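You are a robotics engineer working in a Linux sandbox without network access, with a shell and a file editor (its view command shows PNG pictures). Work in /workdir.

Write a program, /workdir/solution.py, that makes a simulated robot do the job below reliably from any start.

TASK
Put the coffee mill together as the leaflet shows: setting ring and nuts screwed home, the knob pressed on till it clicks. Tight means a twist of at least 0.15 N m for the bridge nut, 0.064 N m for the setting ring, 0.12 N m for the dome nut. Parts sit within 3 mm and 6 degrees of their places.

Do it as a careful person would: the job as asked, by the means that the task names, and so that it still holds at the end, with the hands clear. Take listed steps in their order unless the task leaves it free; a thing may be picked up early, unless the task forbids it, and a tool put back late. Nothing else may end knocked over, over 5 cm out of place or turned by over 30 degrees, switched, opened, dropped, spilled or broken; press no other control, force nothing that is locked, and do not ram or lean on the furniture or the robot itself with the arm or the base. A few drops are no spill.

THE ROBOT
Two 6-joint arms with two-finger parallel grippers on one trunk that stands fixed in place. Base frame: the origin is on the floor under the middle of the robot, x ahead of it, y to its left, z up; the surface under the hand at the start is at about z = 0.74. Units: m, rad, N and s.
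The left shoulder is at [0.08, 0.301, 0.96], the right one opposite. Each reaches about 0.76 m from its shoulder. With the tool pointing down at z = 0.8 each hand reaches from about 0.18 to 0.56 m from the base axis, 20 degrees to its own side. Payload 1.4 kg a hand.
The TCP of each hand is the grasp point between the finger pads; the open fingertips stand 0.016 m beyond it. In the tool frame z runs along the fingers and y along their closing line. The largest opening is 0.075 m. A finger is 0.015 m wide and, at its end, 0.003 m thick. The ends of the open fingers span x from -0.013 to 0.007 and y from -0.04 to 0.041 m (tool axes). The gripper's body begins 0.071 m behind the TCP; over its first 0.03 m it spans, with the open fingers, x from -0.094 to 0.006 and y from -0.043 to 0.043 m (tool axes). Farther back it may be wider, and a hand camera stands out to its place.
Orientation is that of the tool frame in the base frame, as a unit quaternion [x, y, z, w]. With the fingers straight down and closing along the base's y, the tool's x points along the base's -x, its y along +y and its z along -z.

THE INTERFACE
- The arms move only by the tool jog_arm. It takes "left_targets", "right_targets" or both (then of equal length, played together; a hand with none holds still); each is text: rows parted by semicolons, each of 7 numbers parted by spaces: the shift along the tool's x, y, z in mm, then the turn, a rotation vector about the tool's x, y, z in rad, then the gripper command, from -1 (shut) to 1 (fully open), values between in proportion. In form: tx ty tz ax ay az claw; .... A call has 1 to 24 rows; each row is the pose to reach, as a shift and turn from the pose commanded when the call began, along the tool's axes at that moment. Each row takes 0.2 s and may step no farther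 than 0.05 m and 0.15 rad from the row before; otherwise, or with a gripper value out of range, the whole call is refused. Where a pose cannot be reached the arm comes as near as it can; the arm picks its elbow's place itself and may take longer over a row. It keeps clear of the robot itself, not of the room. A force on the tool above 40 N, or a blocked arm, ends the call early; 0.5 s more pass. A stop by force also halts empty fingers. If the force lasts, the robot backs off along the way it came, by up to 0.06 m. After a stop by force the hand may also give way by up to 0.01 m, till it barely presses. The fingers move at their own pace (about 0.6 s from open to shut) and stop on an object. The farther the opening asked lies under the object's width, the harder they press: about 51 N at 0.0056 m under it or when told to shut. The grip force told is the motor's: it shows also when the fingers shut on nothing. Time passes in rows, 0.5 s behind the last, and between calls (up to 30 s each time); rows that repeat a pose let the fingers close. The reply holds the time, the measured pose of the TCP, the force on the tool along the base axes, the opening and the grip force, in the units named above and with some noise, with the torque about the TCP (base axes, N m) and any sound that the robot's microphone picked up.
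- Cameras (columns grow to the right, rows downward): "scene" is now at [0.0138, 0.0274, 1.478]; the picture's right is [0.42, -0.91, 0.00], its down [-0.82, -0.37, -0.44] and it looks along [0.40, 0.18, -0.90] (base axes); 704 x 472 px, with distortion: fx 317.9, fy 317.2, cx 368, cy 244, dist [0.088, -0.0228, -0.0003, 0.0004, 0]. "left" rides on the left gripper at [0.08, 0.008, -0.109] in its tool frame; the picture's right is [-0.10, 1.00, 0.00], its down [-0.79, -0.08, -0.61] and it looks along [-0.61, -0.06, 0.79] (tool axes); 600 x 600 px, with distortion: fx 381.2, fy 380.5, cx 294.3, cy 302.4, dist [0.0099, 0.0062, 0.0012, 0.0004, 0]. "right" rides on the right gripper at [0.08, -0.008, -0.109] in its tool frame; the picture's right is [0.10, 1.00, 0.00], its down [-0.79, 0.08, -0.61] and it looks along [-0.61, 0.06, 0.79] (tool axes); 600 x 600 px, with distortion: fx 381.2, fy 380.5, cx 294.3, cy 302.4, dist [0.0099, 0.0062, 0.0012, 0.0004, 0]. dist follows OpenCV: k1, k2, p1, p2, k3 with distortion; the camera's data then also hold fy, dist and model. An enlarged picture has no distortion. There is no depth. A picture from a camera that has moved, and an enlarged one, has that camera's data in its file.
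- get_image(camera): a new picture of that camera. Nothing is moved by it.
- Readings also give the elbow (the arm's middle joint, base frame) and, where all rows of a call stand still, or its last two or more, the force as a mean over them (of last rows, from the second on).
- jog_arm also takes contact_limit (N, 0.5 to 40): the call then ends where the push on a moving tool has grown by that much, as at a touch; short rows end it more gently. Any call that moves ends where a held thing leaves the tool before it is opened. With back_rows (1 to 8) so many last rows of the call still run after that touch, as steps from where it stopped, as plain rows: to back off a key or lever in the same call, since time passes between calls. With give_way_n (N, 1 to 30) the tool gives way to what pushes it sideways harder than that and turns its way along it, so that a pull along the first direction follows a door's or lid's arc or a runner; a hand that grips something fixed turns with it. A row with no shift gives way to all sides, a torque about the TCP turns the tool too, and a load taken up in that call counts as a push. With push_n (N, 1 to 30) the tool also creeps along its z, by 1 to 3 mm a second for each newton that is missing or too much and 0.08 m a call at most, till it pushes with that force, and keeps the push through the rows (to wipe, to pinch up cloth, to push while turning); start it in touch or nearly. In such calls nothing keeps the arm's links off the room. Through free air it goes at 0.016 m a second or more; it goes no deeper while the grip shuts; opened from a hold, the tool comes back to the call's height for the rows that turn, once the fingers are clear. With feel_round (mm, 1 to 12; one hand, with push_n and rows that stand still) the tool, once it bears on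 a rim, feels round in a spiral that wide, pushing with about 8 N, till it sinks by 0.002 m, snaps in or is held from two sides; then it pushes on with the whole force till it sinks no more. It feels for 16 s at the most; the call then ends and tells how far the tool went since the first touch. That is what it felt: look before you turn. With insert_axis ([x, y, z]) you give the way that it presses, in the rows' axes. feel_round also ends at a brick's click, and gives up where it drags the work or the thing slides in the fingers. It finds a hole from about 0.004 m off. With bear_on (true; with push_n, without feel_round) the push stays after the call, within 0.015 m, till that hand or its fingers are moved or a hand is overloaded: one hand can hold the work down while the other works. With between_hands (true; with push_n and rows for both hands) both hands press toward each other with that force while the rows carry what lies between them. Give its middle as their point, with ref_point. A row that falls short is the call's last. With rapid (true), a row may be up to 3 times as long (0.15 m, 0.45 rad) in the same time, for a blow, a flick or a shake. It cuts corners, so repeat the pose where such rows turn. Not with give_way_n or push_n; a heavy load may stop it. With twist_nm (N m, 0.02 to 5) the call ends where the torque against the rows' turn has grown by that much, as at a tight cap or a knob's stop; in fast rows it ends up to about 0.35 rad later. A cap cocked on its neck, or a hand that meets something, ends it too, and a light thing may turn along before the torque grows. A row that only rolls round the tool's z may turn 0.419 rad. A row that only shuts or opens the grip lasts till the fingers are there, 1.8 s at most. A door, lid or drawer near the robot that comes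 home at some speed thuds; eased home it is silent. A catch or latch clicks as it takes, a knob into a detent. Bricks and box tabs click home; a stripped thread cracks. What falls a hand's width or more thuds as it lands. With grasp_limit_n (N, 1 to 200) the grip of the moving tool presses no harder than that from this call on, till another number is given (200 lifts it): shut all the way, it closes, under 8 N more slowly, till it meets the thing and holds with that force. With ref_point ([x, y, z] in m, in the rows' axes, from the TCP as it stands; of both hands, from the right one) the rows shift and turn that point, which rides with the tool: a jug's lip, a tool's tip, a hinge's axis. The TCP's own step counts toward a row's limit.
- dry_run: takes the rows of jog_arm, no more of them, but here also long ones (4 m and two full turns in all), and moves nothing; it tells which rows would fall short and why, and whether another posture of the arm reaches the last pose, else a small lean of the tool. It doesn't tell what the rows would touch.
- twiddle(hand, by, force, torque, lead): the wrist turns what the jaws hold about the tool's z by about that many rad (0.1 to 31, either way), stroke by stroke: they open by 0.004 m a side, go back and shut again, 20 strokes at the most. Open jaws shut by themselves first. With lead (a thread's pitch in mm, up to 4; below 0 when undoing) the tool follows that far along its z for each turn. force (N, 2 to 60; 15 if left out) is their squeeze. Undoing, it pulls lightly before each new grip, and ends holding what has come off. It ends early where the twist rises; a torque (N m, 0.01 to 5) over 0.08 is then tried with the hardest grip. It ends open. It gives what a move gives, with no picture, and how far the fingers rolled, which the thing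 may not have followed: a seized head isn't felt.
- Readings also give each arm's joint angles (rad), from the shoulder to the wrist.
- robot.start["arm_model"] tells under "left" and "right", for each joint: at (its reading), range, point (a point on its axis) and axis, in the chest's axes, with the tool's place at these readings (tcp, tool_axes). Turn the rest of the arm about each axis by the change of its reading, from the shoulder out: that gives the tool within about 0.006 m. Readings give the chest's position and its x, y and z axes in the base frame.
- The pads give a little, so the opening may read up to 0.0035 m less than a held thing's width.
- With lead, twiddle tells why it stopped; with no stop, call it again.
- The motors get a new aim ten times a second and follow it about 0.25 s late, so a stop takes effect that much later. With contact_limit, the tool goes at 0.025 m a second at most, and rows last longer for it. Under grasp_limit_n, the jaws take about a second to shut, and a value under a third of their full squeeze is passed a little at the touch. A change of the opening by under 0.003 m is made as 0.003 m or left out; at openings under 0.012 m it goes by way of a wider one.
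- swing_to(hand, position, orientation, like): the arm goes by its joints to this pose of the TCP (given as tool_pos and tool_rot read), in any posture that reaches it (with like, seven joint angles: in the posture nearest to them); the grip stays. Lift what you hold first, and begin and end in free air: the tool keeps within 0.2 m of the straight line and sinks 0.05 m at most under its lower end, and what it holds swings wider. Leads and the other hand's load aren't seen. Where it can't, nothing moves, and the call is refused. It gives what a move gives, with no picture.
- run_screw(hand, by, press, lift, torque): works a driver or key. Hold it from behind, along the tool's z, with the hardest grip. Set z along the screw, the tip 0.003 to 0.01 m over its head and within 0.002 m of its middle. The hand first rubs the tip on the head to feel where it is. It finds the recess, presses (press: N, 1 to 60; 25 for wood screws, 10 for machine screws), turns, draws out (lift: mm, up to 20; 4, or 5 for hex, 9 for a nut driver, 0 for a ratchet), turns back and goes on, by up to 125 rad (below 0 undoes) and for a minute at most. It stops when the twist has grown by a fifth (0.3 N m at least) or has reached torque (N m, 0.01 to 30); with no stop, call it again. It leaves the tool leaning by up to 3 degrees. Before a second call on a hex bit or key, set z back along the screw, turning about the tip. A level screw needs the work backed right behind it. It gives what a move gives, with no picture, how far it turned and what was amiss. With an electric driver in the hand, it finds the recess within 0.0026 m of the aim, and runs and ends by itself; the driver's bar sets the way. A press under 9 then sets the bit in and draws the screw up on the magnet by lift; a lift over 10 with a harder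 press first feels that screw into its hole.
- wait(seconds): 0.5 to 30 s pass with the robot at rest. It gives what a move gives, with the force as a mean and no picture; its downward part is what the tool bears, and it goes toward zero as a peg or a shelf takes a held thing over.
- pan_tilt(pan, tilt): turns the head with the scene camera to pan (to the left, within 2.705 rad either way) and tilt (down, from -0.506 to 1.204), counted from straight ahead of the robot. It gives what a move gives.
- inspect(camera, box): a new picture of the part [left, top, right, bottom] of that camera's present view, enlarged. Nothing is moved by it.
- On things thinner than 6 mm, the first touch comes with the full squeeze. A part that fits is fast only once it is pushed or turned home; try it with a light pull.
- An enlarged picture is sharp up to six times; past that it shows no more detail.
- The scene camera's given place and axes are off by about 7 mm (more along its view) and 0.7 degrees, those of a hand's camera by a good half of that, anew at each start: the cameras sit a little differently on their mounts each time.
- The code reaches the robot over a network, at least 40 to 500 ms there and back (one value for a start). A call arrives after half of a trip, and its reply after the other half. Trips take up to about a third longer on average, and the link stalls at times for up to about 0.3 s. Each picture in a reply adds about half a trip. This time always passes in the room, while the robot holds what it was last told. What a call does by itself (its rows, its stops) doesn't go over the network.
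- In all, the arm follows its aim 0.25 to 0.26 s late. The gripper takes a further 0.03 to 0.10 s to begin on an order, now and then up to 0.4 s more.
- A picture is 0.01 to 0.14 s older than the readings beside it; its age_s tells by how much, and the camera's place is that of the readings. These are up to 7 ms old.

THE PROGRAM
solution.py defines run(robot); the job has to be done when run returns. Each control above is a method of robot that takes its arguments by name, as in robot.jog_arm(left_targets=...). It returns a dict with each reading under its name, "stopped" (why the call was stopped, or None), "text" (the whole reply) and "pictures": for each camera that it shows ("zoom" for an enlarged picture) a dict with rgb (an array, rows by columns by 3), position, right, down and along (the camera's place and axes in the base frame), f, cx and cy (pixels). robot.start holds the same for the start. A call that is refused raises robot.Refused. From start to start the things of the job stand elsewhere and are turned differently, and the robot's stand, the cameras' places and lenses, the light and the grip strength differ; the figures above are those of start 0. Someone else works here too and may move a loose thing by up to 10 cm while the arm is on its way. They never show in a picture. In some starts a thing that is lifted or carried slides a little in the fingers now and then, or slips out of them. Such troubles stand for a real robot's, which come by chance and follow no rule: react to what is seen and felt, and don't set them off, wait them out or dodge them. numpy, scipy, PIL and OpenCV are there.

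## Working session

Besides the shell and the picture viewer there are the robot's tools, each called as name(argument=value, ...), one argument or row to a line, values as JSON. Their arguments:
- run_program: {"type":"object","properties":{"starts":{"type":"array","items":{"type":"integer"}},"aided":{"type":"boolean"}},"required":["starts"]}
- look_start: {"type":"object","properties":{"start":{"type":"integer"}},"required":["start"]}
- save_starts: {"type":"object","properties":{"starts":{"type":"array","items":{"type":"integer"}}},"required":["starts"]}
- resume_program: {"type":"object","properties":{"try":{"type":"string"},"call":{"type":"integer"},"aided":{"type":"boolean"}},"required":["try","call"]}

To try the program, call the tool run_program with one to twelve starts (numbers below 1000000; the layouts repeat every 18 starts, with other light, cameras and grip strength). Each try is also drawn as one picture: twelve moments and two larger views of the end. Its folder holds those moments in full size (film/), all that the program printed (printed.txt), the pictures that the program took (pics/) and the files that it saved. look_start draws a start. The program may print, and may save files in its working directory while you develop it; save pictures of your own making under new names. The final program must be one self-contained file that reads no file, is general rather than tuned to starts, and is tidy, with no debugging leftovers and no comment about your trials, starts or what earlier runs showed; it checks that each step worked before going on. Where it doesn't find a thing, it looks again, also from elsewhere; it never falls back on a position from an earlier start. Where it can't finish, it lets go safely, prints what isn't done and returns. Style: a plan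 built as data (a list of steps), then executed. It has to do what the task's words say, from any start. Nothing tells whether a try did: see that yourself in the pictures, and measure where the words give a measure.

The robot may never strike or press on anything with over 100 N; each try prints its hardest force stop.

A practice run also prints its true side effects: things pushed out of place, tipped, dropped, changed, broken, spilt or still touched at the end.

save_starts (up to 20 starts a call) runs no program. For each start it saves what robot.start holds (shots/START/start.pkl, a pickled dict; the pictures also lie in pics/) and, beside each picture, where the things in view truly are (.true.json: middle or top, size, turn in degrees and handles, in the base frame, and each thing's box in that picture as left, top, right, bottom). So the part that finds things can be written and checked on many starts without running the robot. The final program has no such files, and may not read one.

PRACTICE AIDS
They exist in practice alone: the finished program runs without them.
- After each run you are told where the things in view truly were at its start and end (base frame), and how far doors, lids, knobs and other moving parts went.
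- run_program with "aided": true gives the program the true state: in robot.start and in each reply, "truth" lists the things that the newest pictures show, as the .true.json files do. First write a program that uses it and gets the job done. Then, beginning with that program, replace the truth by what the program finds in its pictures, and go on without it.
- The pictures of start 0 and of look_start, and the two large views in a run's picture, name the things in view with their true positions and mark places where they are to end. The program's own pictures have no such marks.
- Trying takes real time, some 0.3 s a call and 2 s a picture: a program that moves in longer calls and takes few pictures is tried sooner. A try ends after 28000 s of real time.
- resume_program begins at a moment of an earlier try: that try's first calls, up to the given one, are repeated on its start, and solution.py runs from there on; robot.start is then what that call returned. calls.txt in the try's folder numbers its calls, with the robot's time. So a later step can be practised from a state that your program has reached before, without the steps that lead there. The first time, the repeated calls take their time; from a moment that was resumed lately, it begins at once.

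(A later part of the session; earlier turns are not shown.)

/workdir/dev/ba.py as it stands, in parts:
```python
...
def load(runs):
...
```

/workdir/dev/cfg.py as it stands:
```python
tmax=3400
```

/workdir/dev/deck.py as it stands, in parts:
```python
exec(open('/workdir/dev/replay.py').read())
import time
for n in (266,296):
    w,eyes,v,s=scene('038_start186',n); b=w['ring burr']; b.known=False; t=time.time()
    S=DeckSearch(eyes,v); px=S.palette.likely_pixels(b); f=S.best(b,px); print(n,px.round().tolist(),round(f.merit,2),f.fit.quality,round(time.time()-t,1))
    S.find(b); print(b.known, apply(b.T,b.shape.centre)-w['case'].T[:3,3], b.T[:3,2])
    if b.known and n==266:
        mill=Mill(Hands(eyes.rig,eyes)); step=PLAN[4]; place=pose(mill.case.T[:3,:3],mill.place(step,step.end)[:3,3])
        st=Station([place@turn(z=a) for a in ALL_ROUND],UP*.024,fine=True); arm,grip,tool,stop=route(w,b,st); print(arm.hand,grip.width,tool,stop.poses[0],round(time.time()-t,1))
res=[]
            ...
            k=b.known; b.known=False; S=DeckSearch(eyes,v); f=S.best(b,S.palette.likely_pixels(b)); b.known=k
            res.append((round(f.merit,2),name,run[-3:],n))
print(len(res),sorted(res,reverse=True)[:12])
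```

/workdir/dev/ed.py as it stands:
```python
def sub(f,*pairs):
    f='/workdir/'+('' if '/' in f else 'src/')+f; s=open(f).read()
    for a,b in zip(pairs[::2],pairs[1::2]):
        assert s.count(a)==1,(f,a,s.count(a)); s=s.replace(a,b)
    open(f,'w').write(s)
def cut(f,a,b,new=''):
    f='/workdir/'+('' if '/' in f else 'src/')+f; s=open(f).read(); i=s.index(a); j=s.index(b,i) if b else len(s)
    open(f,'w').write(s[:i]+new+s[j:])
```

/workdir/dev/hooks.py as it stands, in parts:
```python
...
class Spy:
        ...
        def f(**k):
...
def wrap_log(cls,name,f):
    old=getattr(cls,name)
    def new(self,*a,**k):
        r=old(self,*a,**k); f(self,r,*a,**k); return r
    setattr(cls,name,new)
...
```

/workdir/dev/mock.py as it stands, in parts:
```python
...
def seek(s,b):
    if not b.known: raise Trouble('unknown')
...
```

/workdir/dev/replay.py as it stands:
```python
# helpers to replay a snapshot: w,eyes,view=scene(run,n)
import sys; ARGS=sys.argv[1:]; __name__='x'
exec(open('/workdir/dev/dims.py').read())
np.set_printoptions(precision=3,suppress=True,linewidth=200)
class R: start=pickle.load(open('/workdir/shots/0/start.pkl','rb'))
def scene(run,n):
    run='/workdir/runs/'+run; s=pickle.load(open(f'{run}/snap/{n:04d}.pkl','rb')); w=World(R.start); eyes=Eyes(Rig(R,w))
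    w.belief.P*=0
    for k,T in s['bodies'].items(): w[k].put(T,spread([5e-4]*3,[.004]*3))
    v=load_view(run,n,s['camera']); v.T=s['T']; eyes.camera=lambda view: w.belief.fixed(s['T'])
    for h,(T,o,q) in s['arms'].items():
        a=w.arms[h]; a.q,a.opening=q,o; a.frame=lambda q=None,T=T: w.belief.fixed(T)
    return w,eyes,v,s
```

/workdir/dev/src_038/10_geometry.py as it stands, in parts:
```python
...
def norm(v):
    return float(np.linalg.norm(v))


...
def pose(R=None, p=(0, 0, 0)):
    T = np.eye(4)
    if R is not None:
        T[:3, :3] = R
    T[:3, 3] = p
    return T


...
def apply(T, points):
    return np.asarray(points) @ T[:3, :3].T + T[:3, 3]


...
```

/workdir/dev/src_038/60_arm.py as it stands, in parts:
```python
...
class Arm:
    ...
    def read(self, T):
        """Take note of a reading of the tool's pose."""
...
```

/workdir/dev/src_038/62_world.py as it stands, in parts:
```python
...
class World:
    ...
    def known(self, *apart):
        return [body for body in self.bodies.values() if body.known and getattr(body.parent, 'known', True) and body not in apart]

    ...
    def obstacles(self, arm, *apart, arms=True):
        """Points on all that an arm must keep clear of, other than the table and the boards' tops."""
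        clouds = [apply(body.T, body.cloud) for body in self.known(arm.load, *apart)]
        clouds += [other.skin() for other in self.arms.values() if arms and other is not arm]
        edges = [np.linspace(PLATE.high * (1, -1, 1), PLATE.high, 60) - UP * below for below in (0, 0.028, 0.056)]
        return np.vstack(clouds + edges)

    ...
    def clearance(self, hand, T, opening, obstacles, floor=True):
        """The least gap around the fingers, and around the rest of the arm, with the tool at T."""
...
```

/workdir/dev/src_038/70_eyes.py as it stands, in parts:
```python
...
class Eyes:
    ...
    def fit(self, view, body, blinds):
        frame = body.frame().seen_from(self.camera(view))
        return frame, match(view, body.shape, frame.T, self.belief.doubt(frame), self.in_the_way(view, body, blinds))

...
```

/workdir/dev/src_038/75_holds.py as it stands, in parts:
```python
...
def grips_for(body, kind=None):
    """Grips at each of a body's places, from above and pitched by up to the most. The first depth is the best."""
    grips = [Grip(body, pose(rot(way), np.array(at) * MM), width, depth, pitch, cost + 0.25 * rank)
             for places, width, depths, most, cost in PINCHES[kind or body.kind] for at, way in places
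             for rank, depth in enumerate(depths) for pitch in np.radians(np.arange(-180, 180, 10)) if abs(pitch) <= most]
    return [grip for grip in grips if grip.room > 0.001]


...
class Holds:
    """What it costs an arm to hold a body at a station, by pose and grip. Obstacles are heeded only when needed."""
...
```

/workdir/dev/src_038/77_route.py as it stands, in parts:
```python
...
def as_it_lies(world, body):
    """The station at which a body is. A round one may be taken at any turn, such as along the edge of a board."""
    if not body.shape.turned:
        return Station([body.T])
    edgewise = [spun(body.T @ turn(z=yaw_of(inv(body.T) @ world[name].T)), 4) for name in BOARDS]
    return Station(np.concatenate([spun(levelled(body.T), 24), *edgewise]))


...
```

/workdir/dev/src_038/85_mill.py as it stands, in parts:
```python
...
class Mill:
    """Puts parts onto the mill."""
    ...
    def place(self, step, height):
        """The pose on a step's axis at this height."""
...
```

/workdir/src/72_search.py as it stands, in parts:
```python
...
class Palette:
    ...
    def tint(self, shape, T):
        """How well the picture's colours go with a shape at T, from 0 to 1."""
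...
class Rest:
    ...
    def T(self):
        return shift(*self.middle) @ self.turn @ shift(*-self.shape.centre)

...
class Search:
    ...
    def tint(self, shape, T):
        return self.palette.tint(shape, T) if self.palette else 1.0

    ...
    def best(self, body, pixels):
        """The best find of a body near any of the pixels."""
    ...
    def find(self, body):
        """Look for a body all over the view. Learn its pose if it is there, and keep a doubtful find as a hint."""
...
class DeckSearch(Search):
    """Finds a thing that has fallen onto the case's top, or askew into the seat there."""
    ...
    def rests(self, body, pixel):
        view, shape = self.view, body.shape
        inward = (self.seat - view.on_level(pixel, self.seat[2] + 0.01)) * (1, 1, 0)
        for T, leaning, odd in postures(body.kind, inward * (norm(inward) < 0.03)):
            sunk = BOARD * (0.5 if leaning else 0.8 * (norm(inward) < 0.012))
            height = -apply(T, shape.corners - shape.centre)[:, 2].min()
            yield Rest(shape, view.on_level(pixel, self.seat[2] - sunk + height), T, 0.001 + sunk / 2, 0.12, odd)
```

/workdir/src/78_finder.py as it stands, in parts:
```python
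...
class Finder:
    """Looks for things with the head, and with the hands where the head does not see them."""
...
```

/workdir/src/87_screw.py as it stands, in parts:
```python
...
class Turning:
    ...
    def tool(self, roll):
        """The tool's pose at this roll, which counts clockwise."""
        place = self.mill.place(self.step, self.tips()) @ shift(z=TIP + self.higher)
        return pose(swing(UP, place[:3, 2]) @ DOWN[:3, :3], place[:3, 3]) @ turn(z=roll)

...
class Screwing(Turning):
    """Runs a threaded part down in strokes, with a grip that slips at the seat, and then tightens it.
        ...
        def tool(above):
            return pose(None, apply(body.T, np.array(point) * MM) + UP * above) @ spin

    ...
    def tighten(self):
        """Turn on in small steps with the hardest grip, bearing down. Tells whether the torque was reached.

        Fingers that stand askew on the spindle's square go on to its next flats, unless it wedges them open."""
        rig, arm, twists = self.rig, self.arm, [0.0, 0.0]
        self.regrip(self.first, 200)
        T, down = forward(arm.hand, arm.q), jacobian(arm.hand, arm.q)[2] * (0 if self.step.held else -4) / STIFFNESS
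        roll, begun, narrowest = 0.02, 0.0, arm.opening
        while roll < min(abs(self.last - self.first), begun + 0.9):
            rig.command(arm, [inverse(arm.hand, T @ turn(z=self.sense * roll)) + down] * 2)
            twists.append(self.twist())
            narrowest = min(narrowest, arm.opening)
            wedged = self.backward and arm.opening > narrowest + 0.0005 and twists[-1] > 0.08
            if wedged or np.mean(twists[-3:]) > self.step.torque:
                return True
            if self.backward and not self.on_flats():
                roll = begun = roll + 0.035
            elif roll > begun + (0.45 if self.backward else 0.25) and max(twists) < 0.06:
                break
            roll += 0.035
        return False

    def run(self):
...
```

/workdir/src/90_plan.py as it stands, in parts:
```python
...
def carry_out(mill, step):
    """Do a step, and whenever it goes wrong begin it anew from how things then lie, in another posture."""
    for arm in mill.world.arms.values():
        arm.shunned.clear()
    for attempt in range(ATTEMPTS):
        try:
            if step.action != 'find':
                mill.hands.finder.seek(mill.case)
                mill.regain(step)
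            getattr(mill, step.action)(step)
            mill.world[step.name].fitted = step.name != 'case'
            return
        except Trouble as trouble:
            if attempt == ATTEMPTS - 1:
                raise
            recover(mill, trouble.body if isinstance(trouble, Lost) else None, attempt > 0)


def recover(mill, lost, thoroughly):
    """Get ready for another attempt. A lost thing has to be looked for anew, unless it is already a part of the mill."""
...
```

```bash
cd /workdir && cat > /tmp/d.py <<'E'
exec(open('/workdir/dev/replay.py').read())
import time
w,eyes,v,s=scene('038_start186',266); b=w['ring burr']; b.known=False
DeckSearch(eyes,v).find(b); print(w['case'].T, [k.name for k in w.known()])
grips=grips_for(b); print([(round(np.degrees(np.arctan2(*g.tool[[0,2],2]*-1))),round(g.place[2,3]*1e3)) for g in grips])
for arm in w.arms.values():
    ob=w.obstacles(arm,b,arms=False); H=Holds(w,arm,as_it_lies(w,b),grips,ob); c=H.costs.copy(); at=H.best(); print(arm.hand,at,at and H.costs[at],np.isfinite(c).sum())
    for k in np.argsort(c.ravel())[:6]:
        at=np.unravel_index(k,c.shape); T=H.tools[at]; print('  ',at,round(c[at],2),T[:3,2],np.array(w.clearance(arm.hand,T,grips[at[1]].opening,ob,floor=False))*1e3)
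E
python3 /tmp/d.py
```

```text
[[-0.509 -0.861  0.001  0.339]
 [ 0.861 -0.509  0.     0.125]
 [ 0.     0.001  1.     0.74 ]
 [ 0.     0.     0.     1.   ]] ['case', 'drawer', 'ring burr', 'spindle', 'funnel', 'bridge', 'bush', 'bridge nut 1', 'bridge nut 2', 'thrust washer', 'setting ring', 'lock washer', 'crank', 'dome nut', 'knob', 'left board', 'right board', 'leaflet']
[(-180, 14), (-170, 14), (-160, 14), (-150, 14), (-140, 14), (-130, 14), (-120, 14), (-110, 14), (-100, 14), (-90, 14), (-80, 14), (-70, 14), (-60, 14), (-50, 14), (-40, 14), (-30, 14), (-20, 14), (-10, 14), (0, 14), (10, 14), (20, 14), (30, 14), (40, 14), (50, 14), (60, 14), (70, 14), (80, 14), (90, 14), (100, 14), (110, 14), (120, 14), (130, 14), (140, 14), (150, 14), (160, 14), (170, 14), (-180, 12), (-170, 12), (-160, 12), (-150, 12), (-140, 12), (-130, 12), (-120, 12), (-110, 12), (-100, 12), (-90, 12), (-80, 12), (-70, 12), (-60, 12), (-50, 12), (-40, 12), (-30, 12), (-20, 12), (-10, 12), (0, 12), (10, 12), (20, 12), (30, 12), (40, 12), (50, 12), (60, 12), (70, 12), (80, 12), (90, 12), (100, 12), (110, 12), (120, 12), (130, 12), (140, 12), (150, 12), (160, 12), (170, 12)]
left (np.int64(0), np.int64(26)) 0.05313792396648707 180
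   (np.int64(0), np.int64(27)) 0.0 [-0.004  0.001 -1.   ] [ 2.451 37.999]
   (np.int64(25), np.int64(27)) 0.0 [-0.004  0.003 -1.   ] [ 2.421 37.954]
   (np.int64(29), np.int64(27)) 0.0 [-0.005 -0.    -1.   ] [ 2.499 38.069]
   (np.int64(0), np.int64(26)) 0.02 [ 0.16  -0.055 -0.986] [ 6.654 36.711]
   (np.int64(25), np.int64(26)) 0.02 [ 0.161 -0.054 -0.986] [ 6.616 36.752]
   (np.int64(29), np.int64(26)) 0.02 [ 0.159 -0.057 -0.986] [ 6.713 36.647]
right None None 382
   (np.int64(11), np.int64(9)) 0.07 [ 0.08   0.246 -0.966] [ 0.176 49.161]
   (np.int64(11), np.int64(10)) 0.08 [ 0.243  0.186 -0.952] [-0.684 52.417]
   (np.int64(23), np.int64(26)) 0.12 [ 0.243  0.186 -0.952] [-0.859 39.885]
   (np.int64(11), np.int64(8)) 0.12 [-0.086  0.299 -0.95 ] [ 0.085 37.374]
   (np.int64(11), np.int64(11)) 0.15 [ 0.399  0.12  -0.909] [-2.826 36.316]
   (np.int64(23), np.int64(25)) 0.16 [ 0.399  0.12  -0.909] [-0.506 37.655]
```

```bash
cd /workdir && python3 - <<'E'
exec(open('/workdir/dev/ed.py').read())
sub('dev/deck.py',"        mill=Mill(","        for a in w.arms.values(): del a.frame\n        mill=Mill(")
E
time python3 dev/deck.py
```

```text
266 [[290.0, 293.0], [322.0, 305.0], [236.0, 215.0], [272.0, 180.0], [319.0, 141.0], [376.0, 415.0], [147.0, 278.0]] 0.7 0.7415664036863955 0.4
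True [-0.003  0.     0.083] [-0.946  0.324  0.004]
left 0.0438 [[-0.89   0.324  0.32   0.327]
 [ 0.305  0.946 -0.11   0.129]
 [-0.338  0.    -0.941  0.835]
 [ 0.     0.     0.     1.   ]] [[ 0.    -1.     0.     0.495]
 [ 0.     0.     1.     0.111]
 [-1.     0.     0.     0.762]
 [ 0.     0.     0.     1.   ]] 14.5
296 [[282.0, 353.0], [367.0, 447.0], [200.0, 244.0], [212.0, 194.0], [367.0, 274.0], [244.0, 186.0]] 0.64 0.6807397676386284 0.3
True [-0.003  0.001  0.08 ] [ 0.95  -0.311 -0.007]
222 [(np.float64(0.62), 'ring burr', '187', 44), (np.float64(0.61), 'ring burr', '187', 67), (np.float64(0.6), 'ring burr', '181', 43), (np.float64(0.59), 'ring burr', '195', 44), (np.float64(0.59), 'ring burr', '185', 45), (np.float64(0.59), 'ring burr', '184', 67), (np.float64(0.58), 'ring burr', '189', 63), (np.float64(0.58), 'ring burr', '184', 46), (np.float64(0.58), 'ring burr', '181', 62), (np.float64(0.56), 'ring burr', '191', 44), (np.float64(0.55), 'ring burr', '184', 62), (np.float64(0.54), 'ring burr', '191', 40)]
real	2m53.229s
user	2m55.746s
sys	0m0.856s
```

```bash
cd /workdir && python3 - <<'E'
exec(open('/workdir/dev/ed.py').read())
sub('dev/deck.py',"if b.known and n==266","print(S.tint(b.shape,b.T))\n    if 0","res.append((round(f.merit,2),name,run[-3:],n))","T=v.T@f.fit.T if f.fit else pose(); res.append((round(float(f.merit),2),name,run[-3:],n,'drawer in' if n>st[3] else '',((apply(T,b.shape.centre)-top)*1e3).round().tolist(),round(float(T[2,2]),2),round(S.tint(b.shape,T),2),round(float(d[2]/norm(d)),2)))",
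"print(len(res),sorted(res,reverse=True)[:12])","""print(len(res))
for name in ('ring burr','spindle','funnel'): print(*sorted([r for r in res if r[1]==name],reverse=True)[:6],*sorted([r for r in res if r[1]==name and r[4]],reverse=True)[:4],sep='\\n')""")
E
time python3 dev/deck.py
```

```text
266 [[290.0, 293.0], [322.0, 305.0], [236.0, 215.0], [272.0, 180.0], [319.0, 141.0], [376.0, 415.0], [147.0, 278.0]] 0.7 0.7415664036863955 0.5
True [-0.003  0.     0.083] [-0.946  0.324  0.004]
0.002006941632831846
296 [[282.0, 353.0], [367.0, 447.0], [200.0, 244.0], [212.0, 194.0], [367.0, 274.0], [244.0, 186.0]] 0.64 0.6807397676386284 0.3
True [-0.003  0.001  0.08 ] [ 0.95  -0.311 -0.007]
0.0002698137546289768
222
(0.62, 'ring burr', '187', 44, '', [-4.0, 4.0, 2.0], 1.0, 0.56, 0.89)
(0.61, 'ring burr', '187', 67, '', [4.0, -1.0, -2.0], -1.0, 0.49, 0.89)
(0.6, 'ring burr', '181', 43, '', [-0.0, 3.0, -1.0], -1.0, 0.65, 0.94)
(0.59, 'ring burr', '195', 44, '', [1.0, -5.0, 2.0], 1.0, 0.55, 0.91)
(0.59, 'ring burr', '185', 45, '', [-3.0, -3.0, 1.0], 1.0, 0.47, 0.91)
(0.59, 'ring burr', '184', 67, '', [-3.0, 2.0, -0.0], 1.0, 0.45, 0.94)
(0.37, 'ring burr', '193', 160, 'drawer in', [-3.0, -2.0, 9.0], -0.04, 0.36, 0.74)
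(0.37, 'ring burr', '191', 192, 'drawer in', [12.0, 16.0, 10.0], 1.0, 0.52, 0.65)
(0.34, 'ring burr', '185', 252, 'drawer in', [15.0, 13.0, 9.0], 1.0, 0.49, 0.66)
(0.32, 'ring burr', '191', 198, 'drawer in', [9.0, 15.0, 8.0], 1.0, 0.46, 0.69)
(0.47, 'spindle', '189', 58, '', [22.0, -10.0, 2.0], -0.3, 0.53, 0.8)
(0.46, 'spindle', '191', 58, '', [17.0, 15.0, 2.0], -0.37, 0.41, 0.83)
(0.46, 'spindle', '185', 59, '', [19.0, -14.0, -0.0], -0.35, 0.57, 0.82)
(0.45, 'spindle', '189', 156, 'drawer in', [15.0, 3.0, 62.0], 0.98, 0.48, 0.98)
(0.43, 'spindle', '185', 45, '', [14.0, 8.0, 8.0], -0.59, 0.56, 0.91)
(0.42, 'spindle', '188', 44, '', [6.0, -12.0, -0.0], -0.69, 0.48, 0.9)
(0.45, 'spindle', '189', 156, 'drawer in', [15.0, 3.0, 62.0], 0.98, 0.48, 0.98)
(0.39, 'spindle', '187', 170, 'drawer in', [-5.0, 67.0, 10.0], -0.21, 0.3, 0.87)
(0.39, 'spindle', '185', 252, 'drawer in', [26.0, -24.0, 51.0], 1.0, 0.43, 0.66)
(0.37, 'spindle', '184', 261, 'drawer in', [-11.0, 65.0, 9.0], -0.05, 0.55, 0.88)
(0.27, 'funnel', '211', 64, '', [6.0, -9.0, -1.0], -0.98, 0.1, 0.84)
(0.25, 'funnel', '185', 40, '', [-1.0, 12.0, 2.0], -0.97, 0.14, 0.74)
(0.23, 'funnel', '193', 40, '', [-18.0, 5.0, 8.0], -1.0, 0.06, 0.73)
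(0.22, 'funnel', '191', 40, '', [-13.0, -4.0, 1.0], -0.99, 0.06, 0.76)
(0.22, 'funnel', '188', 155, 'drawer in', [-11.0, -13.0, 7.0], 1.0, 0.12, 0.7)
(0.2, 'funnel', '195', 40, '', [-6.0, -7.0, 20.0], 1.0, 0.17, 0.77)
(0.22, 'funnel', '188', 155, 'drawer in', [-11.0, -13.0, 7.0], 1.0, 0.12, 0.7)
(0.18, 'funnel', '187', 138, 'drawer in', [56.0, 54.0, 18.0], 0.99, 0.18, 0.55)
(0.18, 'funnel', '181', 154, 'drawer in', [-3.0, 5.0, 7.0], -0.95, 0.04, 0.98)
(0.16, 'funnel', '188', 178, 'drawer in', [4.0, 10.0, 24.0], -0.97, 0.07, 0.8)
real	2m58.750s
user	2m59.990s
sys	0m0.880s
```

```bash
cd /workdir && python3 - <<'E'
exec(open('/workdir/dev/ed.py').read())
sub('72_search.py',"T, 0.001 + sunk / 2, 0.12, odd)","T, 0.001 + sunk / 2, 0.12, odd + 0.06)")
E
python3 dev/lint.py; cat dev/mk.sh; cat dev/mock.py | cut -c1-220; cat dev/build.py; cat src/00_head.py
```

```text
shadow turned in stood
shadow turned in __init__
shadow about in unsettle
attrs never read set()
long lines [] lines 3002
#!/bin/bash
# mk.sh layouts... : mock them on two cores
cd /workdir; printf '%s\n' "$@" | xargs -P2 -I{} sh -c 'python3 dev/mock.py cks/L{}.pkl 2>&1 | tail -3' | sed -u 's/no way to bring the [a-z 12]* to its place/NOWAY/g; s/ | drawer | ring/ | burr/; s/ | dome | drawer//'
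# kinematic mock: python3 dev/mock.py CHECKPOINT [stop]  -> runs the rest of the plan without pictures
import os,sys
os.makedirs('/tmp/mock%d'%os.getpid(),exist_ok=True); CK=[os.path.abspath(a) for a in sys.argv[1:] if a.endswith('pkl')]; os.chdir('/tmp/mock%d'%os.getpid())
exec(open('/workdir/dev/common.py').read()); exec(compile(open('/workdir/dev/hooks.py').read(),'hooks','exec'))
class R: start=pickle.load(open('/workdir/shots/0/start.pkl','rb'))
class All(dict):
    def __contains__(s,k): return True
def command(s,arm,aims,**k):
    arm.q=np.array(aims[-1]); arm.aim=forward(arm.hand,arm.q); arm.lead*=0; arm.opening=arm.asked or Dev.width; s.heard='snap'; return True
def follow(s,arm,path,*a,**k):
    if leeway(np.array(path)).min()<=1e-4: OUT.append(f'!limit{np.argmin(np.minimum(path[-1]-LIMITS[:,0],LIMITS[:,1]-path[-1]))+1}')
    return command(s,arm,path)
Rig.command,Rig.follow=command,follow; Rig.anchor=Rig.press=lambda *a,**k: True
Rig.settle=lambda s,arm,goal,point=pose(),**k: follow(s,arm,[arm.solve(goal@inv(point))])
Eyes.glance=Eyes.picture=Eyes.follow_slide=lambda *a,**k: None; Eyes.take_in=lambda s,*a,**k: {b:1 for b in s.world.bodies.values()}; Finder.confirm=Finder.face_case=Mill.sight_crank=lambda *a: True
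_tk=Hands.take
def take(s,arm,body,grip): Dev.width=grip.width; _tk(s,arm,body,grip); OUT.append(arm.hand[0].upper()+f'{np.degrees(angle(arm.T[:3,2],-UP)):.0f}')
Hands.take=take
wrap_log(Hands,'let_go',lambda s,r,arm,*a: OUT.append(f'>{np.degrees(angle(arm.T[:3,2],-UP)):.0f}e{arm.q[2]:.1f}'))
_rg=Turning.regrip
def regrip(s,*a): Dev.width=s.width-.001; _rg(s,*a)
Turning.regrip=Screwing.regrip=regrip
def srun(s):
    Dev.width=.035
    if s.step.held: s.steady()
    else: s.rig.park(s.helper)
    s.come_down(s.first); s.body.sink(s.mill.offset(s.step)[1]*MM); OUT.append(f'stroke{abs(s.last-s.first):.1f}')
Screwing.run=srun
def seek(s,b):
    if not b.known: raise Trouble('unknown')
Finder.seek=seek
_rt=route
def route(w,body,goal,*a):
    try: return _rt(w,body,goal,*a)
    except Trouble:
        g=grips_for(body)
        for nm,st in(('from',Station(spun(levelled(body.T),24) if body.shape.turned else [body.T])),('to',goal)):
            for arm in w.arms.values():
                h=Holds(w,arm,st,g,w.obstacles(arm,body,arms=False)); n=np.isfinite(h.costs).sum(); at=h.best(); OUT.append(f'{nm}{arm.hand[0]}:{n}/{at and round(h.costs[at],1)}')
        OUT.append(f'spots{len(free_spots(w,body)[0])}'); raise
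for ck in CK:
    w,rig,eyes,k0=restore(R,ck); mill=Mill(Hands(rig,eyes)); OUT=[ck.split('/')[-1][:-4]]; t0=time.time()
    for st in PLAN[k0:int(os.environ.get('STOP',99))]:
        OUT.append('| '+st.name.replace('bridge nut ','nut').split()[0][:6])
        try: getattr(mill,st.action)(st)
        except Trouble as e:
            OUT.append(f'**{e}**')
            for a in w.arms.values(): a.load=None; a.q=np.array([-SIDES[a.hand]*1.6,.35,1.4,1.3,0,0])
            if st.action in('lower','screw','key','press','slide'): w[st.name].put(inv(mill.case.T)@mill.place(st,st.seat),spread([1e-3]*6),mill.case)
        if st.action=='stand': OUT.append(f"@{mill.case.T[0,3]:.2f},{mill.case.T[1,3]:.2f},{np.degrees(yaw_of(mill.case.T)):.0f} c{_sites(w)[1][0]:.1f}")
    print(*OUT,f'{time.time()-t0:.0f}s',flush=True)
import sys, glob
# python3 dev/build.py [dev files...]  -> solution.py
parts=[open(f).read().strip('\n') for f in sorted(glob.glob('/workdir/src/*.py'))]+[open(f).read() for f in sys.argv[1:]]
open('/workdir/solution.py','w').write('\n\n\n'.join(parts)+'\n')
import collections
import contextlib
import copy
import dataclasses
import functools
import itertools
import types

import cv2
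import numpy as np
from scipy.spatial import ConvexHull, cKDTree
from scipy.spatial.transform import Rotation
```

```bash
cd /workdir && python3 - <<'E'
exec(open('/workdir/dev/ed.py').read())
sub('dev/mock.py',"Screwing.run=srun\n","""if os.environ.get('REAL'):
    def twist(s): s.n=getattr(s,'n',0)+1; return .3 if s.n>45 else 0.0
    Screwing.twist=twist; wrap_log(Screwing,'tighten',lambda s,r,*a: OUT.append(f'T{r}{s.n}'))
else: Screwing.run=srun
""")
E
cat > /tmp/d.py <<'E'
exec(open('/workdir/dev/replay.py').read())
w,eyes,v,s=scene('038_start186',266); b=w['ring burr']; b.known=False; w['drawer'].fitted=True
f=Finder(eyes.rig,eyes); f.survey=lambda: None
for a in w.arms.values(): del a.frame
eyes.rig.travel=lambda arm,q,*a: print('travel',arm.hand,q); eyes.picture=lambda *a: v
f.seek(b); print(b.known,b.T)
E
(python3 /tmp/d.py 2>&1 | tail -8) & REAL=1 dev/mk.sh 4; wait
```

```text
travel left [-0.707  0.275  1.941  0.894 -0.261  1.553]
True [[-0.003 -0.325 -0.946  0.345]
 [ 0.002 -0.946  0.325  0.123]
 [-1.    -0.001  0.004  0.823]
 [ 0.     0.     0.     1.   ]]
L4 | case L10 >10e1.6 @0.34,0.13,105 c-0.5 | drawer L7 >0e1.2 L10 >10e1.7 | burr L1 >0e1.8 | spindl L0 >0e1.6 | funnel L31 >31e1.7 | bridge L0 >0e1.7 | bush R25 >20e2.5 L40 >40e1.6 L1 >10e1.7 | nut1 L0 >0e1.7 TFalse15 TFalse24 TFalse33 TFalse42 TTrue48 | nut2 L22 >20e1.4 TFalse15 TFalse24 TFalse33 TFalse42 TTrue48 | thrust R30 >30e1.2 | settin L10 >10e1.5 TFalse21 TFalse36 TTrue47 | lock L1 >0e1.8 | crank L20 >20e2.0 | dome L20 >20e1.6 TFalse14 TFalse23 TFalse32 TFalse41 TTrue48 | knob R48 >30e1.1 166s
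```

```bash
cd /workdir && python3 - <<'E'
exec(open('/workdir/dev/ed.py').read())
sub('90_plan.py','''                raise
            recover(''','''                raise
            print(f'Trying again, as {trouble}.')
            recover(''','''    except Trouble as trouble:
        print(f'Stopped''','''    except Exception as trouble:
        print(f'Stopped''')
sub('87_screw.py','''self.step.torque:
                return True''','''self.step.torque:
                print(f'The {self.step.name} is tight, with {max(twists[-2:]):.2f} N m.')
                return True''')
E
cat src/10_geometry.py src/35_kinematics.py src/60_arm.py; grep -h '^ *#\|"""' src/{20,30,40,42,50,55}*.py
```

```text
# ---------------------------------------------------------------- rigid motions

MM = 0.001
UP = np.array([0.0, 0.0, 1.0])
ALL_ROUND = np.arange(24) * np.pi / 12


def first(item):
    return item[0]


def unit(v):
    v = np.asarray(v, float)
    return v / (np.linalg.norm(v, axis=-1, keepdims=True) + 1e-12)


def norm(v):
    return float(np.linalg.norm(v))


def skew(v):
    return np.array([[0, -v[2], v[1]], [v[2], 0, -v[0]], [-v[1], v[0], 0]])


def rot(v):
    return cv2.Rodrigues(np.array(v, float))[0]


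def rotvec(R):
    return Rotation.from_matrix(R).as_rotvec()


def pose(R=None, p=(0, 0, 0)):
    T = np.eye(4)
    if R is not None:
        T[:3, :3] = R
    T[:3, 3] = p
    return T


def shift(x=0.0, y=0.0, z=0.0):
    return pose(None, (x, y, z))


def turn(x=0.0, y=0.0, z=0.0):
    return pose(rot((x, y, z)))


def inv(T):
    return pose(T[:3, :3].T, -T[:3, :3].T @ T[:3, 3])


def apply(T, points):
    return np.asarray(points) @ T[:3, :3].T + T[:3, 3]


def nudged(T, d):
    """T shifted by d[:3] and turned about its own origin by d[3:], both in its parent's axes."""
    return pose(rot(d[3:]) @ T[:3, :3], T[:3, 3] + d[:3])


def gap(A, B):
    """The nudge that takes pose A to pose B."""
    return np.r_[B[:3, 3] - A[:3, 3], rotvec(B[:3, :3] @ A[:3, :3].T)]


def swing(a, b):
    """The least rotation that takes direction a to direction b."""
    axis = np.cross(a, b)
    if norm(axis) < 1e-9:
        axis = np.cross(a, (0.6, 0.8, 0.0)) * 1e-9
    return rot(axis / (norm(axis) + 1e-30) * np.arctan2(norm(axis), np.dot(a, b)))


def stood(T, goal, turned):
    """The goal; for a turned body, with the spin that it has at T."""
    return pose(swing(T[:3, 2], goal[:3, 2]) @ T[:3, :3], goal[:3, 3]) if turned else goal


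def angle(a, b):
    return float(np.arccos(np.clip(np.dot(unit(a), unit(b)), -1, 1)))


def yaw_of(T):
    return float(np.arctan2(T[1, 0], T[0, 0]))


def wrap(a, period=2 * np.pi):
    return (a + period / 2) % period - period / 2
# ---------------------------------------------------------------- the arm's geometry

SIDES = {'left': -1.0, 'right': 1.0}
UPPER_ARM, FOREARM, WRIST = 0.264, np.array([-0.06, 0.245]), 0.074
TCP = np.array([0.044, 0.0, 0.1663])
LIMITS = np.array([(-1.9, 1.9), (-0.7, 2.05), (0.45, 2.8), (-1.535, 1.535), (-1.535, 1.535), (-2.059, 2.059)])


def foot(hand):
    return np.array([0.06, -0.3 * SIDES[hand], 0.96])


def about(axis, angles):
    """Rotations about x, y or z (0, 1, 2) by each of the angles."""
    i, j = (axis + 1) % 3, (axis + 2) % 3
    R = np.zeros(np.shape(angles) + (3, 3))
    R[..., axis, axis] = 1
    R[..., i, i] = R[..., j, j] = np.cos(angles)
    R[..., j, i] = np.sin(angles)
    R[..., i, j] = -R[..., j, i]
    return R


def skeleton(hand, q):
    """The tool's pose, and a point on each joint's axis with the axis itself."""
    links = ((0, 0, 0), (0.02, 0, 0), (0, 0, UPPER_ARM), (FOREARM[0], 0, FOREARM[1]), (0, 0, WRIST), (0, 0, 0))
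    R, p, points, axes = np.eye(3), foot(hand), [], []
    for link, axis, value in zip(links, (2, 1, 1, 1, 0, 2), q):
        p = p + R @ link
        R = R @ about(axis, value)
        points.append(p)
        axes.append(R[:, axis])
    return pose(R, p + R @ TCP), np.array(points), np.array(axes)


def forward(hand, q):
    return skeleton(hand, q)[0]


def jacobian(hand, q):
    T, points, axes = skeleton(hand, q)
    return np.vstack([np.cross(axes, T[:3, 3] - points).T, axes.T])


def inverse(hand, T):
    """Joint angles, elbow up, for one tool pose or many. Out of reach the arm is stretched past its limit."""
    R = T[..., :3, :3]
    wrist = T[..., :3, 3] - R @ TCP - foot(hand)
    yaw = np.arctan2(wrist[..., 1], wrist[..., 0])
    R = about(2, -yaw) @ R
    pitch = np.arctan2(R[..., 0, 2], R[..., 2, 2]) % (2 * np.pi)
    out = np.hypot(wrist[..., 0], wrist[..., 1]) - 0.02 - WRIST * np.sin(pitch)
    up = wrist[..., 2] - WRIST * np.cos(pitch)
    fore = norm(FOREARM)
    bend = np.arccos(np.clip((out ** 2 + up ** 2 - UPPER_ARM ** 2 - fore ** 2) / (2 * UPPER_ARM * fore), -1, 1))
    shoulder = np.arctan2(out, up) - np.arctan2(fore * np.sin(bend), UPPER_ARM + fore * np.cos(bend))
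    elbow = bend - np.arctan2(*FOREARM)
    return np.stack([yaw, shoulder, elbow, pitch - shoulder - elbow, -np.arcsin(np.clip(R[..., 1, 2], -1, 1)),
                     np.arctan2(R[..., 1, 0], R[..., 1, 1])], -1)


def leeway(q):
    """How far the joints are from their limits."""
    return np.minimum(q - LIMITS[:, 0], LIMITS[:, 1] - q).min(-1)


def joint_angles(hand, readings):
    """The joints' readings, counted alike for both arms."""
    yaw, shoulder, _, elbow, pitch, sway, roll = readings
    side = SIDES[hand]
    return np.array([side * yaw, shoulder, elbow, pitch, side * (sway - np.pi / 2), side * roll])


def weight_torques(hand, q):
    """What the links' weight does to each joint (N m)."""
    T, points, axes = skeleton(hand, q)
    centres = np.array([points[0], points[1:3].mean(0), points[2:4].mean(0), points[4], points[5],
                        apply(T, (-0.035, 0, -0.09))])
    weights = -9.81 * np.array([0, 1.47, 0.98, 0.47, 0.4, 0.8])[:, None] * UP
    return np.array([axes[j] @ np.cross(centres[j:] - points[j], weights[j:]).sum(0) for j in range(6)])
# ---------------------------------------------------------------- an arm as it really stands

# How far a joint's command must run ahead of it before it moves (rad), how hard it then pulls (N m / rad),
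# and how far it moves the tool (m / rad).
STICKING = np.array([3.8, 13.0, 7.5, 4.5, 6.3, 6.8]) * 1e-3
STIFFNESS = np.array([80.0, 80.0, 80.0, 10.0, 10.0, 10.0])
LEVERS = np.array([0.4, 0.4, 0.35, 0.25, 0.17, 0.08])
# How far the readings may be off at the arm's foot, in its joints (see Arm.frame), and from move to move.
FOOT_DOUBT = spread([3 * MM] * 3, [0.01] * 3)
JOINT_DOUBT = spread([0.018] * 3, [0.035] * 3, 0.003, 0.003, 0.01, 0.01, [0.005] * 3, [0.0015] * 6)
DRIFT = spread([0.7 * MM] * 3, [0.003] * 3)


class Arm:
    """The readings of one arm, and its true pose as learnt from pictures.

    The joints are off by a constant, by their give under weight and by their play; what is left over drifts."""

    def __init__(self, hand, start, belief):
        self.hand, self.belief = hand, belief
        self.q = joint_angles(hand, start['arm_model'][hand]['at'])
        self.aim = forward(hand, self.q)
        self.lead = np.zeros(6)
        self.opening = self.asked = WIDEST
        self.load = self.grip = None
        self.shunned = []
        self.mount = inv(self.aim) @ camera_pose(start['pictures'][hand])
        belief.put(hand + ' foot', shift(*foot(hand)), FOOT_DOUBT)
        belief.put(hand + ' joints', np.r_[np.zeros(6), 1, 0.5, 4, 4, np.full(3, 3), np.full(6, -1.2)] * 1e-3, JOINT_DOUBT)
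        belief.put(hand + ' tool', pose(), spread([1.5 * MM] * 3, [0.008] * 3))
        belief.put(hand + ' drift', np.zeros(6), DRIFT)
        belief.put(hand + ' camera', self.mount, spread([3.5 * MM] * 3, [0.006] * 3))

    def read(self, T):
        """Take note of a reading of the tool's pose."""
        q = inverse(self.hand, T)
        moved = norm((q - self.q) * LEVERS)
        if moved > 0.4 * MM:
            keep = np.exp(-moved / 0.12 - 0.1)
            self.belief.blur(self.hand + ' drift', DRIFT * (1 - keep ** 2), keep)
        self.q, self.lead = q, inverse(self.hand, self.aim) - q - self.sag(q)

    def unlearn(self):
        """What was learnt of the arm in other postures may not hold in this one."""
        self.belief.blur(self.hand + ' foot', FOOT_DOUBT / 3)
        self.belief.blur(self.hand + ' joints', JOINT_DOUBT / 3)

    def sag(self, q):
        """How much farther the joints must be told to go to bear the load."""
        if not self.load:
            return np.zeros(6)
        mass, middle = MASSES.get(self.load.kind, (0.02, (0, 0, 0)))
        lever = forward(self.hand, q)[:3, :3] @ apply(self.load.local, np.array(middle) * MM)
        return jacobian(self.hand, q).T @ np.r_[UP, np.cross(lever, UP)] * mass * 9.81 / STIFFNESS

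    def frame(self, q=None):
        """Where the tool truly is at these readings."""
        hand, belief = self.hand, self.belief
        q = self.q if q is None else q
        weight = weight_torques(hand, q)
        errors = np.c_[np.eye(6), np.diag(weight)[:, 1:5], np.diag(np.tanh(weight / 0.15))[:, 3:],
                       np.diag(np.clip(self.lead / STICKING * 1.3, -1, 1))]
        q = q + errors @ belief.values[hand + ' joints']
        base = belief.follow(belief.fixed(pose()), hand + ' foot')
        frame = base @ (shift(*-foot(hand)) @ forward(hand, q))
        frame.J[:, belief.slots[hand + ' joints']] += jacobian(hand, q) @ errors
        frame = belief.follow(frame, hand + ' tool')
        frame.J[:, belief.slots[hand + ' drift']] += np.eye(6)
        return Frame(nudged(frame.T, belief.values[hand + ' drift']), frame.J)

    @property
    def T(self):
        return self.frame().T

    def camera(self):
        return self.belief.follow(self.frame(), self.hand + ' camera')

    def solve(self, T):
        """The readings at which the tool truly is at T."""
        q = inverse(self.hand, T)
        for _ in range(3):
            q = inverse(self.hand, nudged(forward(self.hand, q), gap(self.frame(q).T, T)))
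        return q

    def nearest(self, T):
        """Readings within the joints' ranges at which the tool is at T's place, leaning if it must."""
        q = self.solve(T)
        if leeway(q) < 0.01:
            q = self.solve(pose(self.frame(np.clip(q, *(LIMITS + (0.02, -0.02)).T)).T[:3, :3], T[:3, 3]))
        return np.clip(q, *LIMITS.T)

    def solids(self, q=None, opening=None):
        """The hand and the links as they stand, or as they would at other readings."""
        q = self.q if q is None else q
        T = self.frame(q).T
        links = [(shape, pose(swing(UP, unit(b - a)), a)) for (_, shape), (a, b) in zip(LINKS, link_ends(self.hand, q))]
        return [(fingers_shape(opening or self.opening), T), (PALM, T), (SHELL, T), *links]

    def skin(self, q=None, opening=None):
        return np.vstack([apply(T, np.vstack([shape.skin[0], shape.corners])) for shape, T in self.solids(q, opening)])
# ---------------------------------------------------------------- shapes
    """Outline of a rectangle with round corners."""
    """Rings of a turned piece. The profile lists (radius, height), outward and up."""
    """A ring whose outer edges are bevelled."""
    """A surface made of pieces (material, rings in mm), with the edges that can show in a picture.
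    Marks are closed lines drawn on upward faces, such as the rims of holes. A turned shape is alike all round z."""
        """Points spread evenly over the surface, and the triangle that each lies on."""
        """Points close enough together to stand for the shape as an obstacle."""
# ---------------------------------------------------------------- pictures
    """A picture without distortion. T is where its camera is thought to be."""
        """Where points given in the camera's frame show."""
        """How sharply the colour changes along each normal, from -reach to reach pixels."""
    """Pictures from one standing camera, joined into a view of this focal length."""
    """Size of a step in tone. A change of hue counts for more than one of brightness, which shadows also make."""
    """Which points lie behind any of the solids (shape, pose), all in the camera's frame."""
    """How much of a shape at T (camera's frame) is within a view and not hidden by anything else."""
    """Points on the visible edges of a shape at T (camera's frame), in the shape's own frame.
    Returns the points and the edge that each is on."""
    """Offsets and strengths of the sharpest edges in each row of a contrast table."""
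    """The products xx, xy and yy of a picture's gradients, with hue weighted as in colour_change."""
    """Edge strength in a part of a picture by direction, tolerant to a pixel or two, for sliding outlines over it."""
        """Mean edge strength under an outline for each shift of up to reach (x, y) of this map's pixels."""
# ---------------------------------------------------------------- what the things look like (mm)
# What the heavier things weigh in the hand (kg), and where (mm).
# ---------------------------------------------------------------- the hand and what it takes up (tool axes)
# The way from the hand's camera to the fingertips.
# Sections of a finger in mm: z, far edge, near edge, inner bevel, thickness at the near and far edge, bevel's start.
# Boxes (low and high corner): palm, wrist motors, the camera's strut, the camera.
    """The ends of the upper arm, the forearm, the wrist and the motor that stands out from it."""
    """About how far points (tool axes) are from the fingers."""
    """Points on the fingers' edges, and the corners of the housings."""
    """How much nearer the robot lets a hand come to its plate, its mast and the arm's own shoulder."""
# ---------------------------------------------------------------- what is known, and how well
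    """A pose, and how a change in each of the unknowns would nudge it."""
    """The doubt of a pose that may shift, and turn about a point away from its origin."""
    """One Kalman filter over all unknown poses and calibrations."""
        """Set an unknown afresh, independent of all others."""
        """The frame that the unknown pose of this name makes within its parent."""
        """Let the unknown pose of this name be a frame derived from the others."""
        """Take in a measurement of J times the unknowns: its information, and that times the surprise."""
# ---------------------------------------------------------------- fitting a shape to a picture
    """The visible edges of a shape at T (camera's frame), and how a nudge of T would move them across themselves."""
    """A shape drawn onto the edges of a picture, beginning at start. It is expected at mean, with that doubt.
    A seventh unknown lets the shape swell a little, so that bevels and glare do not pass for distance."""
        """By how much the edges are seen less well on the worst side of the outline than overall."""
        """The share of the edges seen that run across the most of them: 0 for lines that run side by side, 0.5 for a circle."""
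    """Poses within the doubt at which the traced edges lie best on those of the picture."""
    """Where a table has its highest local maxima."""
    """The best fit of a shape that is expected at T (camera's frame), or None if too little of it shows."""
    """By how much the edges that only the first of two poses has are seen better than those that only the second has."""
```

```bash
cd /workdir && cat dev/main.py | cut -c1-200; cat dev/lint.py | head -20 | cut -c1-200; grep -n "^[A-Za-z_.]*=\|^[A-Za-z_.]* = " dev/hooks.py | cut -c1-140; python3 dev/build.py && rm -rf dev/src_039 && cp -r src dev/src_039 && grep -n "truth\|open(\|Dev\." solution.py; wc solution.py; python3 - <<'E'
import pickle,importlib.util
spec=importlib.util.spec_from_file_location('solution','/workdir/solution.py'); m=importlib.util.module_from_spec(spec); spec.loader.exec_module(m)
class R:
    start=pickle.load(open('/workdir/shots/0/start.pkl','rb'))
    class Refused(Exception): pass
    def __getattr__(s,k):
        def f(**a): raise R.Refused('no')
        return f
m.run(R())
E
```

```text
CFG={}; exec(open('/workdir/dev/cfg.py').read(),CFG)
@guarded
def run(robot):
    k=0
    if robot.start['t']>1: w,rig,eyes,k=restore(robot,CFG['ck'])
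    else: w=Dev.world=World(robot.start); rig=Rig(robot,w); eyes=Eyes(rig)
    mill=Mill(Hands(rig,eyes))
    try:
        for k in range(k,min(len(PLAN),CFG.get('stop',99))):
            log('STEP',k,PLAN[k].action,PLAN[k].name); carry_out(mill,PLAN[k]); checkpoint(w,eyes,k+1)
        say('ALL DONE; troubles',getattr(Dev,'troubles',0))
    except Trouble as e: say('FAILED',k,PLAN[k].name,e)
    if 'stop' not in CFG: withdraw(mill.hands)
# undefined globals, unused definitions/attributes/locals, long lines
import glob,dis,builtins,ast,re,types
src='\n\n\n'.join(open(f).read().strip('\n') for f in sorted(glob.glob('/workdir/src/*.py')))+'\n'
code=compile(src,'sol','exec'); G={'__name__':'__main__'}; exec(code,G)
def walk(c):
    for i in dis.get_instructions(c):
        if i.opname=='LOAD_GLOBAL' and i.argval not in G and not hasattr(builtins,i.argval): print('UNDEFINED',i.argval,'in',c.co_name)
    if c.co_name not in('<module>',) and c.co_flags&2:
        used={x for i in dis.get_instructions(c) if i.opname.startswith('LOAD_') or 'LOAD_FAST' in i.opname for x in (i.argval if isinstance(i.argval,tuple) else [i.argval]) if isinstance(x,str)}
        for v in c.co_varnames:
            if v not in used and v not in c.co_cellvars and v not in('_','self','.0'): print('unused local',v,'in',c.co_name)
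            if v in G and isinstance(G[v],(types.FunctionType,type)): print('shadow',v,'in',c.co_name)
    for k in c.co_consts:
        if isinstance(k,types.CodeType): walk(k)
walk(code)
tree=ast.parse(src)
for n in ast.walk(tree):
    names=[]
    if isinstance(n,(ast.FunctionDef,ast.ClassDef)): names=[n.name]
    if isinstance(n,ast.Attribute) and isinstance(n.ctx,ast.Store): names=[n.attr]
4:TRUE_NAMES={'mill case':'case','grounds drawer':'drawer','burr spindle':'spindle','mill funnel':'funnel','bearing bridge':'bridge','spindl
48:_match=match
51:_measure=Eyes.measure
59:Eyes.measure=measure
63:_take=Eyes.take_in
68:Eyes.take_in=take_in
69:_ff=Eyes.find_fingers
72:Eyes.find_fingers=find_fingers
73:_settle=Rig.settle
76:Rig.settle=settle
112:_route=route
116:_take_body=Hands.take
119:Hands.take=take
135:_fs=Eyes.follow_slide
139:Eyes.follow_slide=follow_slide
142:_steady=Screwing.steady
145:Screwing.steady=steady
146:_anchor=Rig.anchor
149:Rig.anchor=anchor
151:Trouble.__init__=_tinit
152:_best=Search.best
157:Search.best=best
170:_pref=preference
173:_sites=sites
181:_glance=Eyes.glance
188:Eyes.glance=glance
  3004  18095 149140 solution.py
Stopped, as no. Not done: case, drawer, ring burr, spindle, funnel, bridge, bush, bridge nut 1, bridge nut 2, thrust washer, setting ring, lock washer, crank, dome nut, knob
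```

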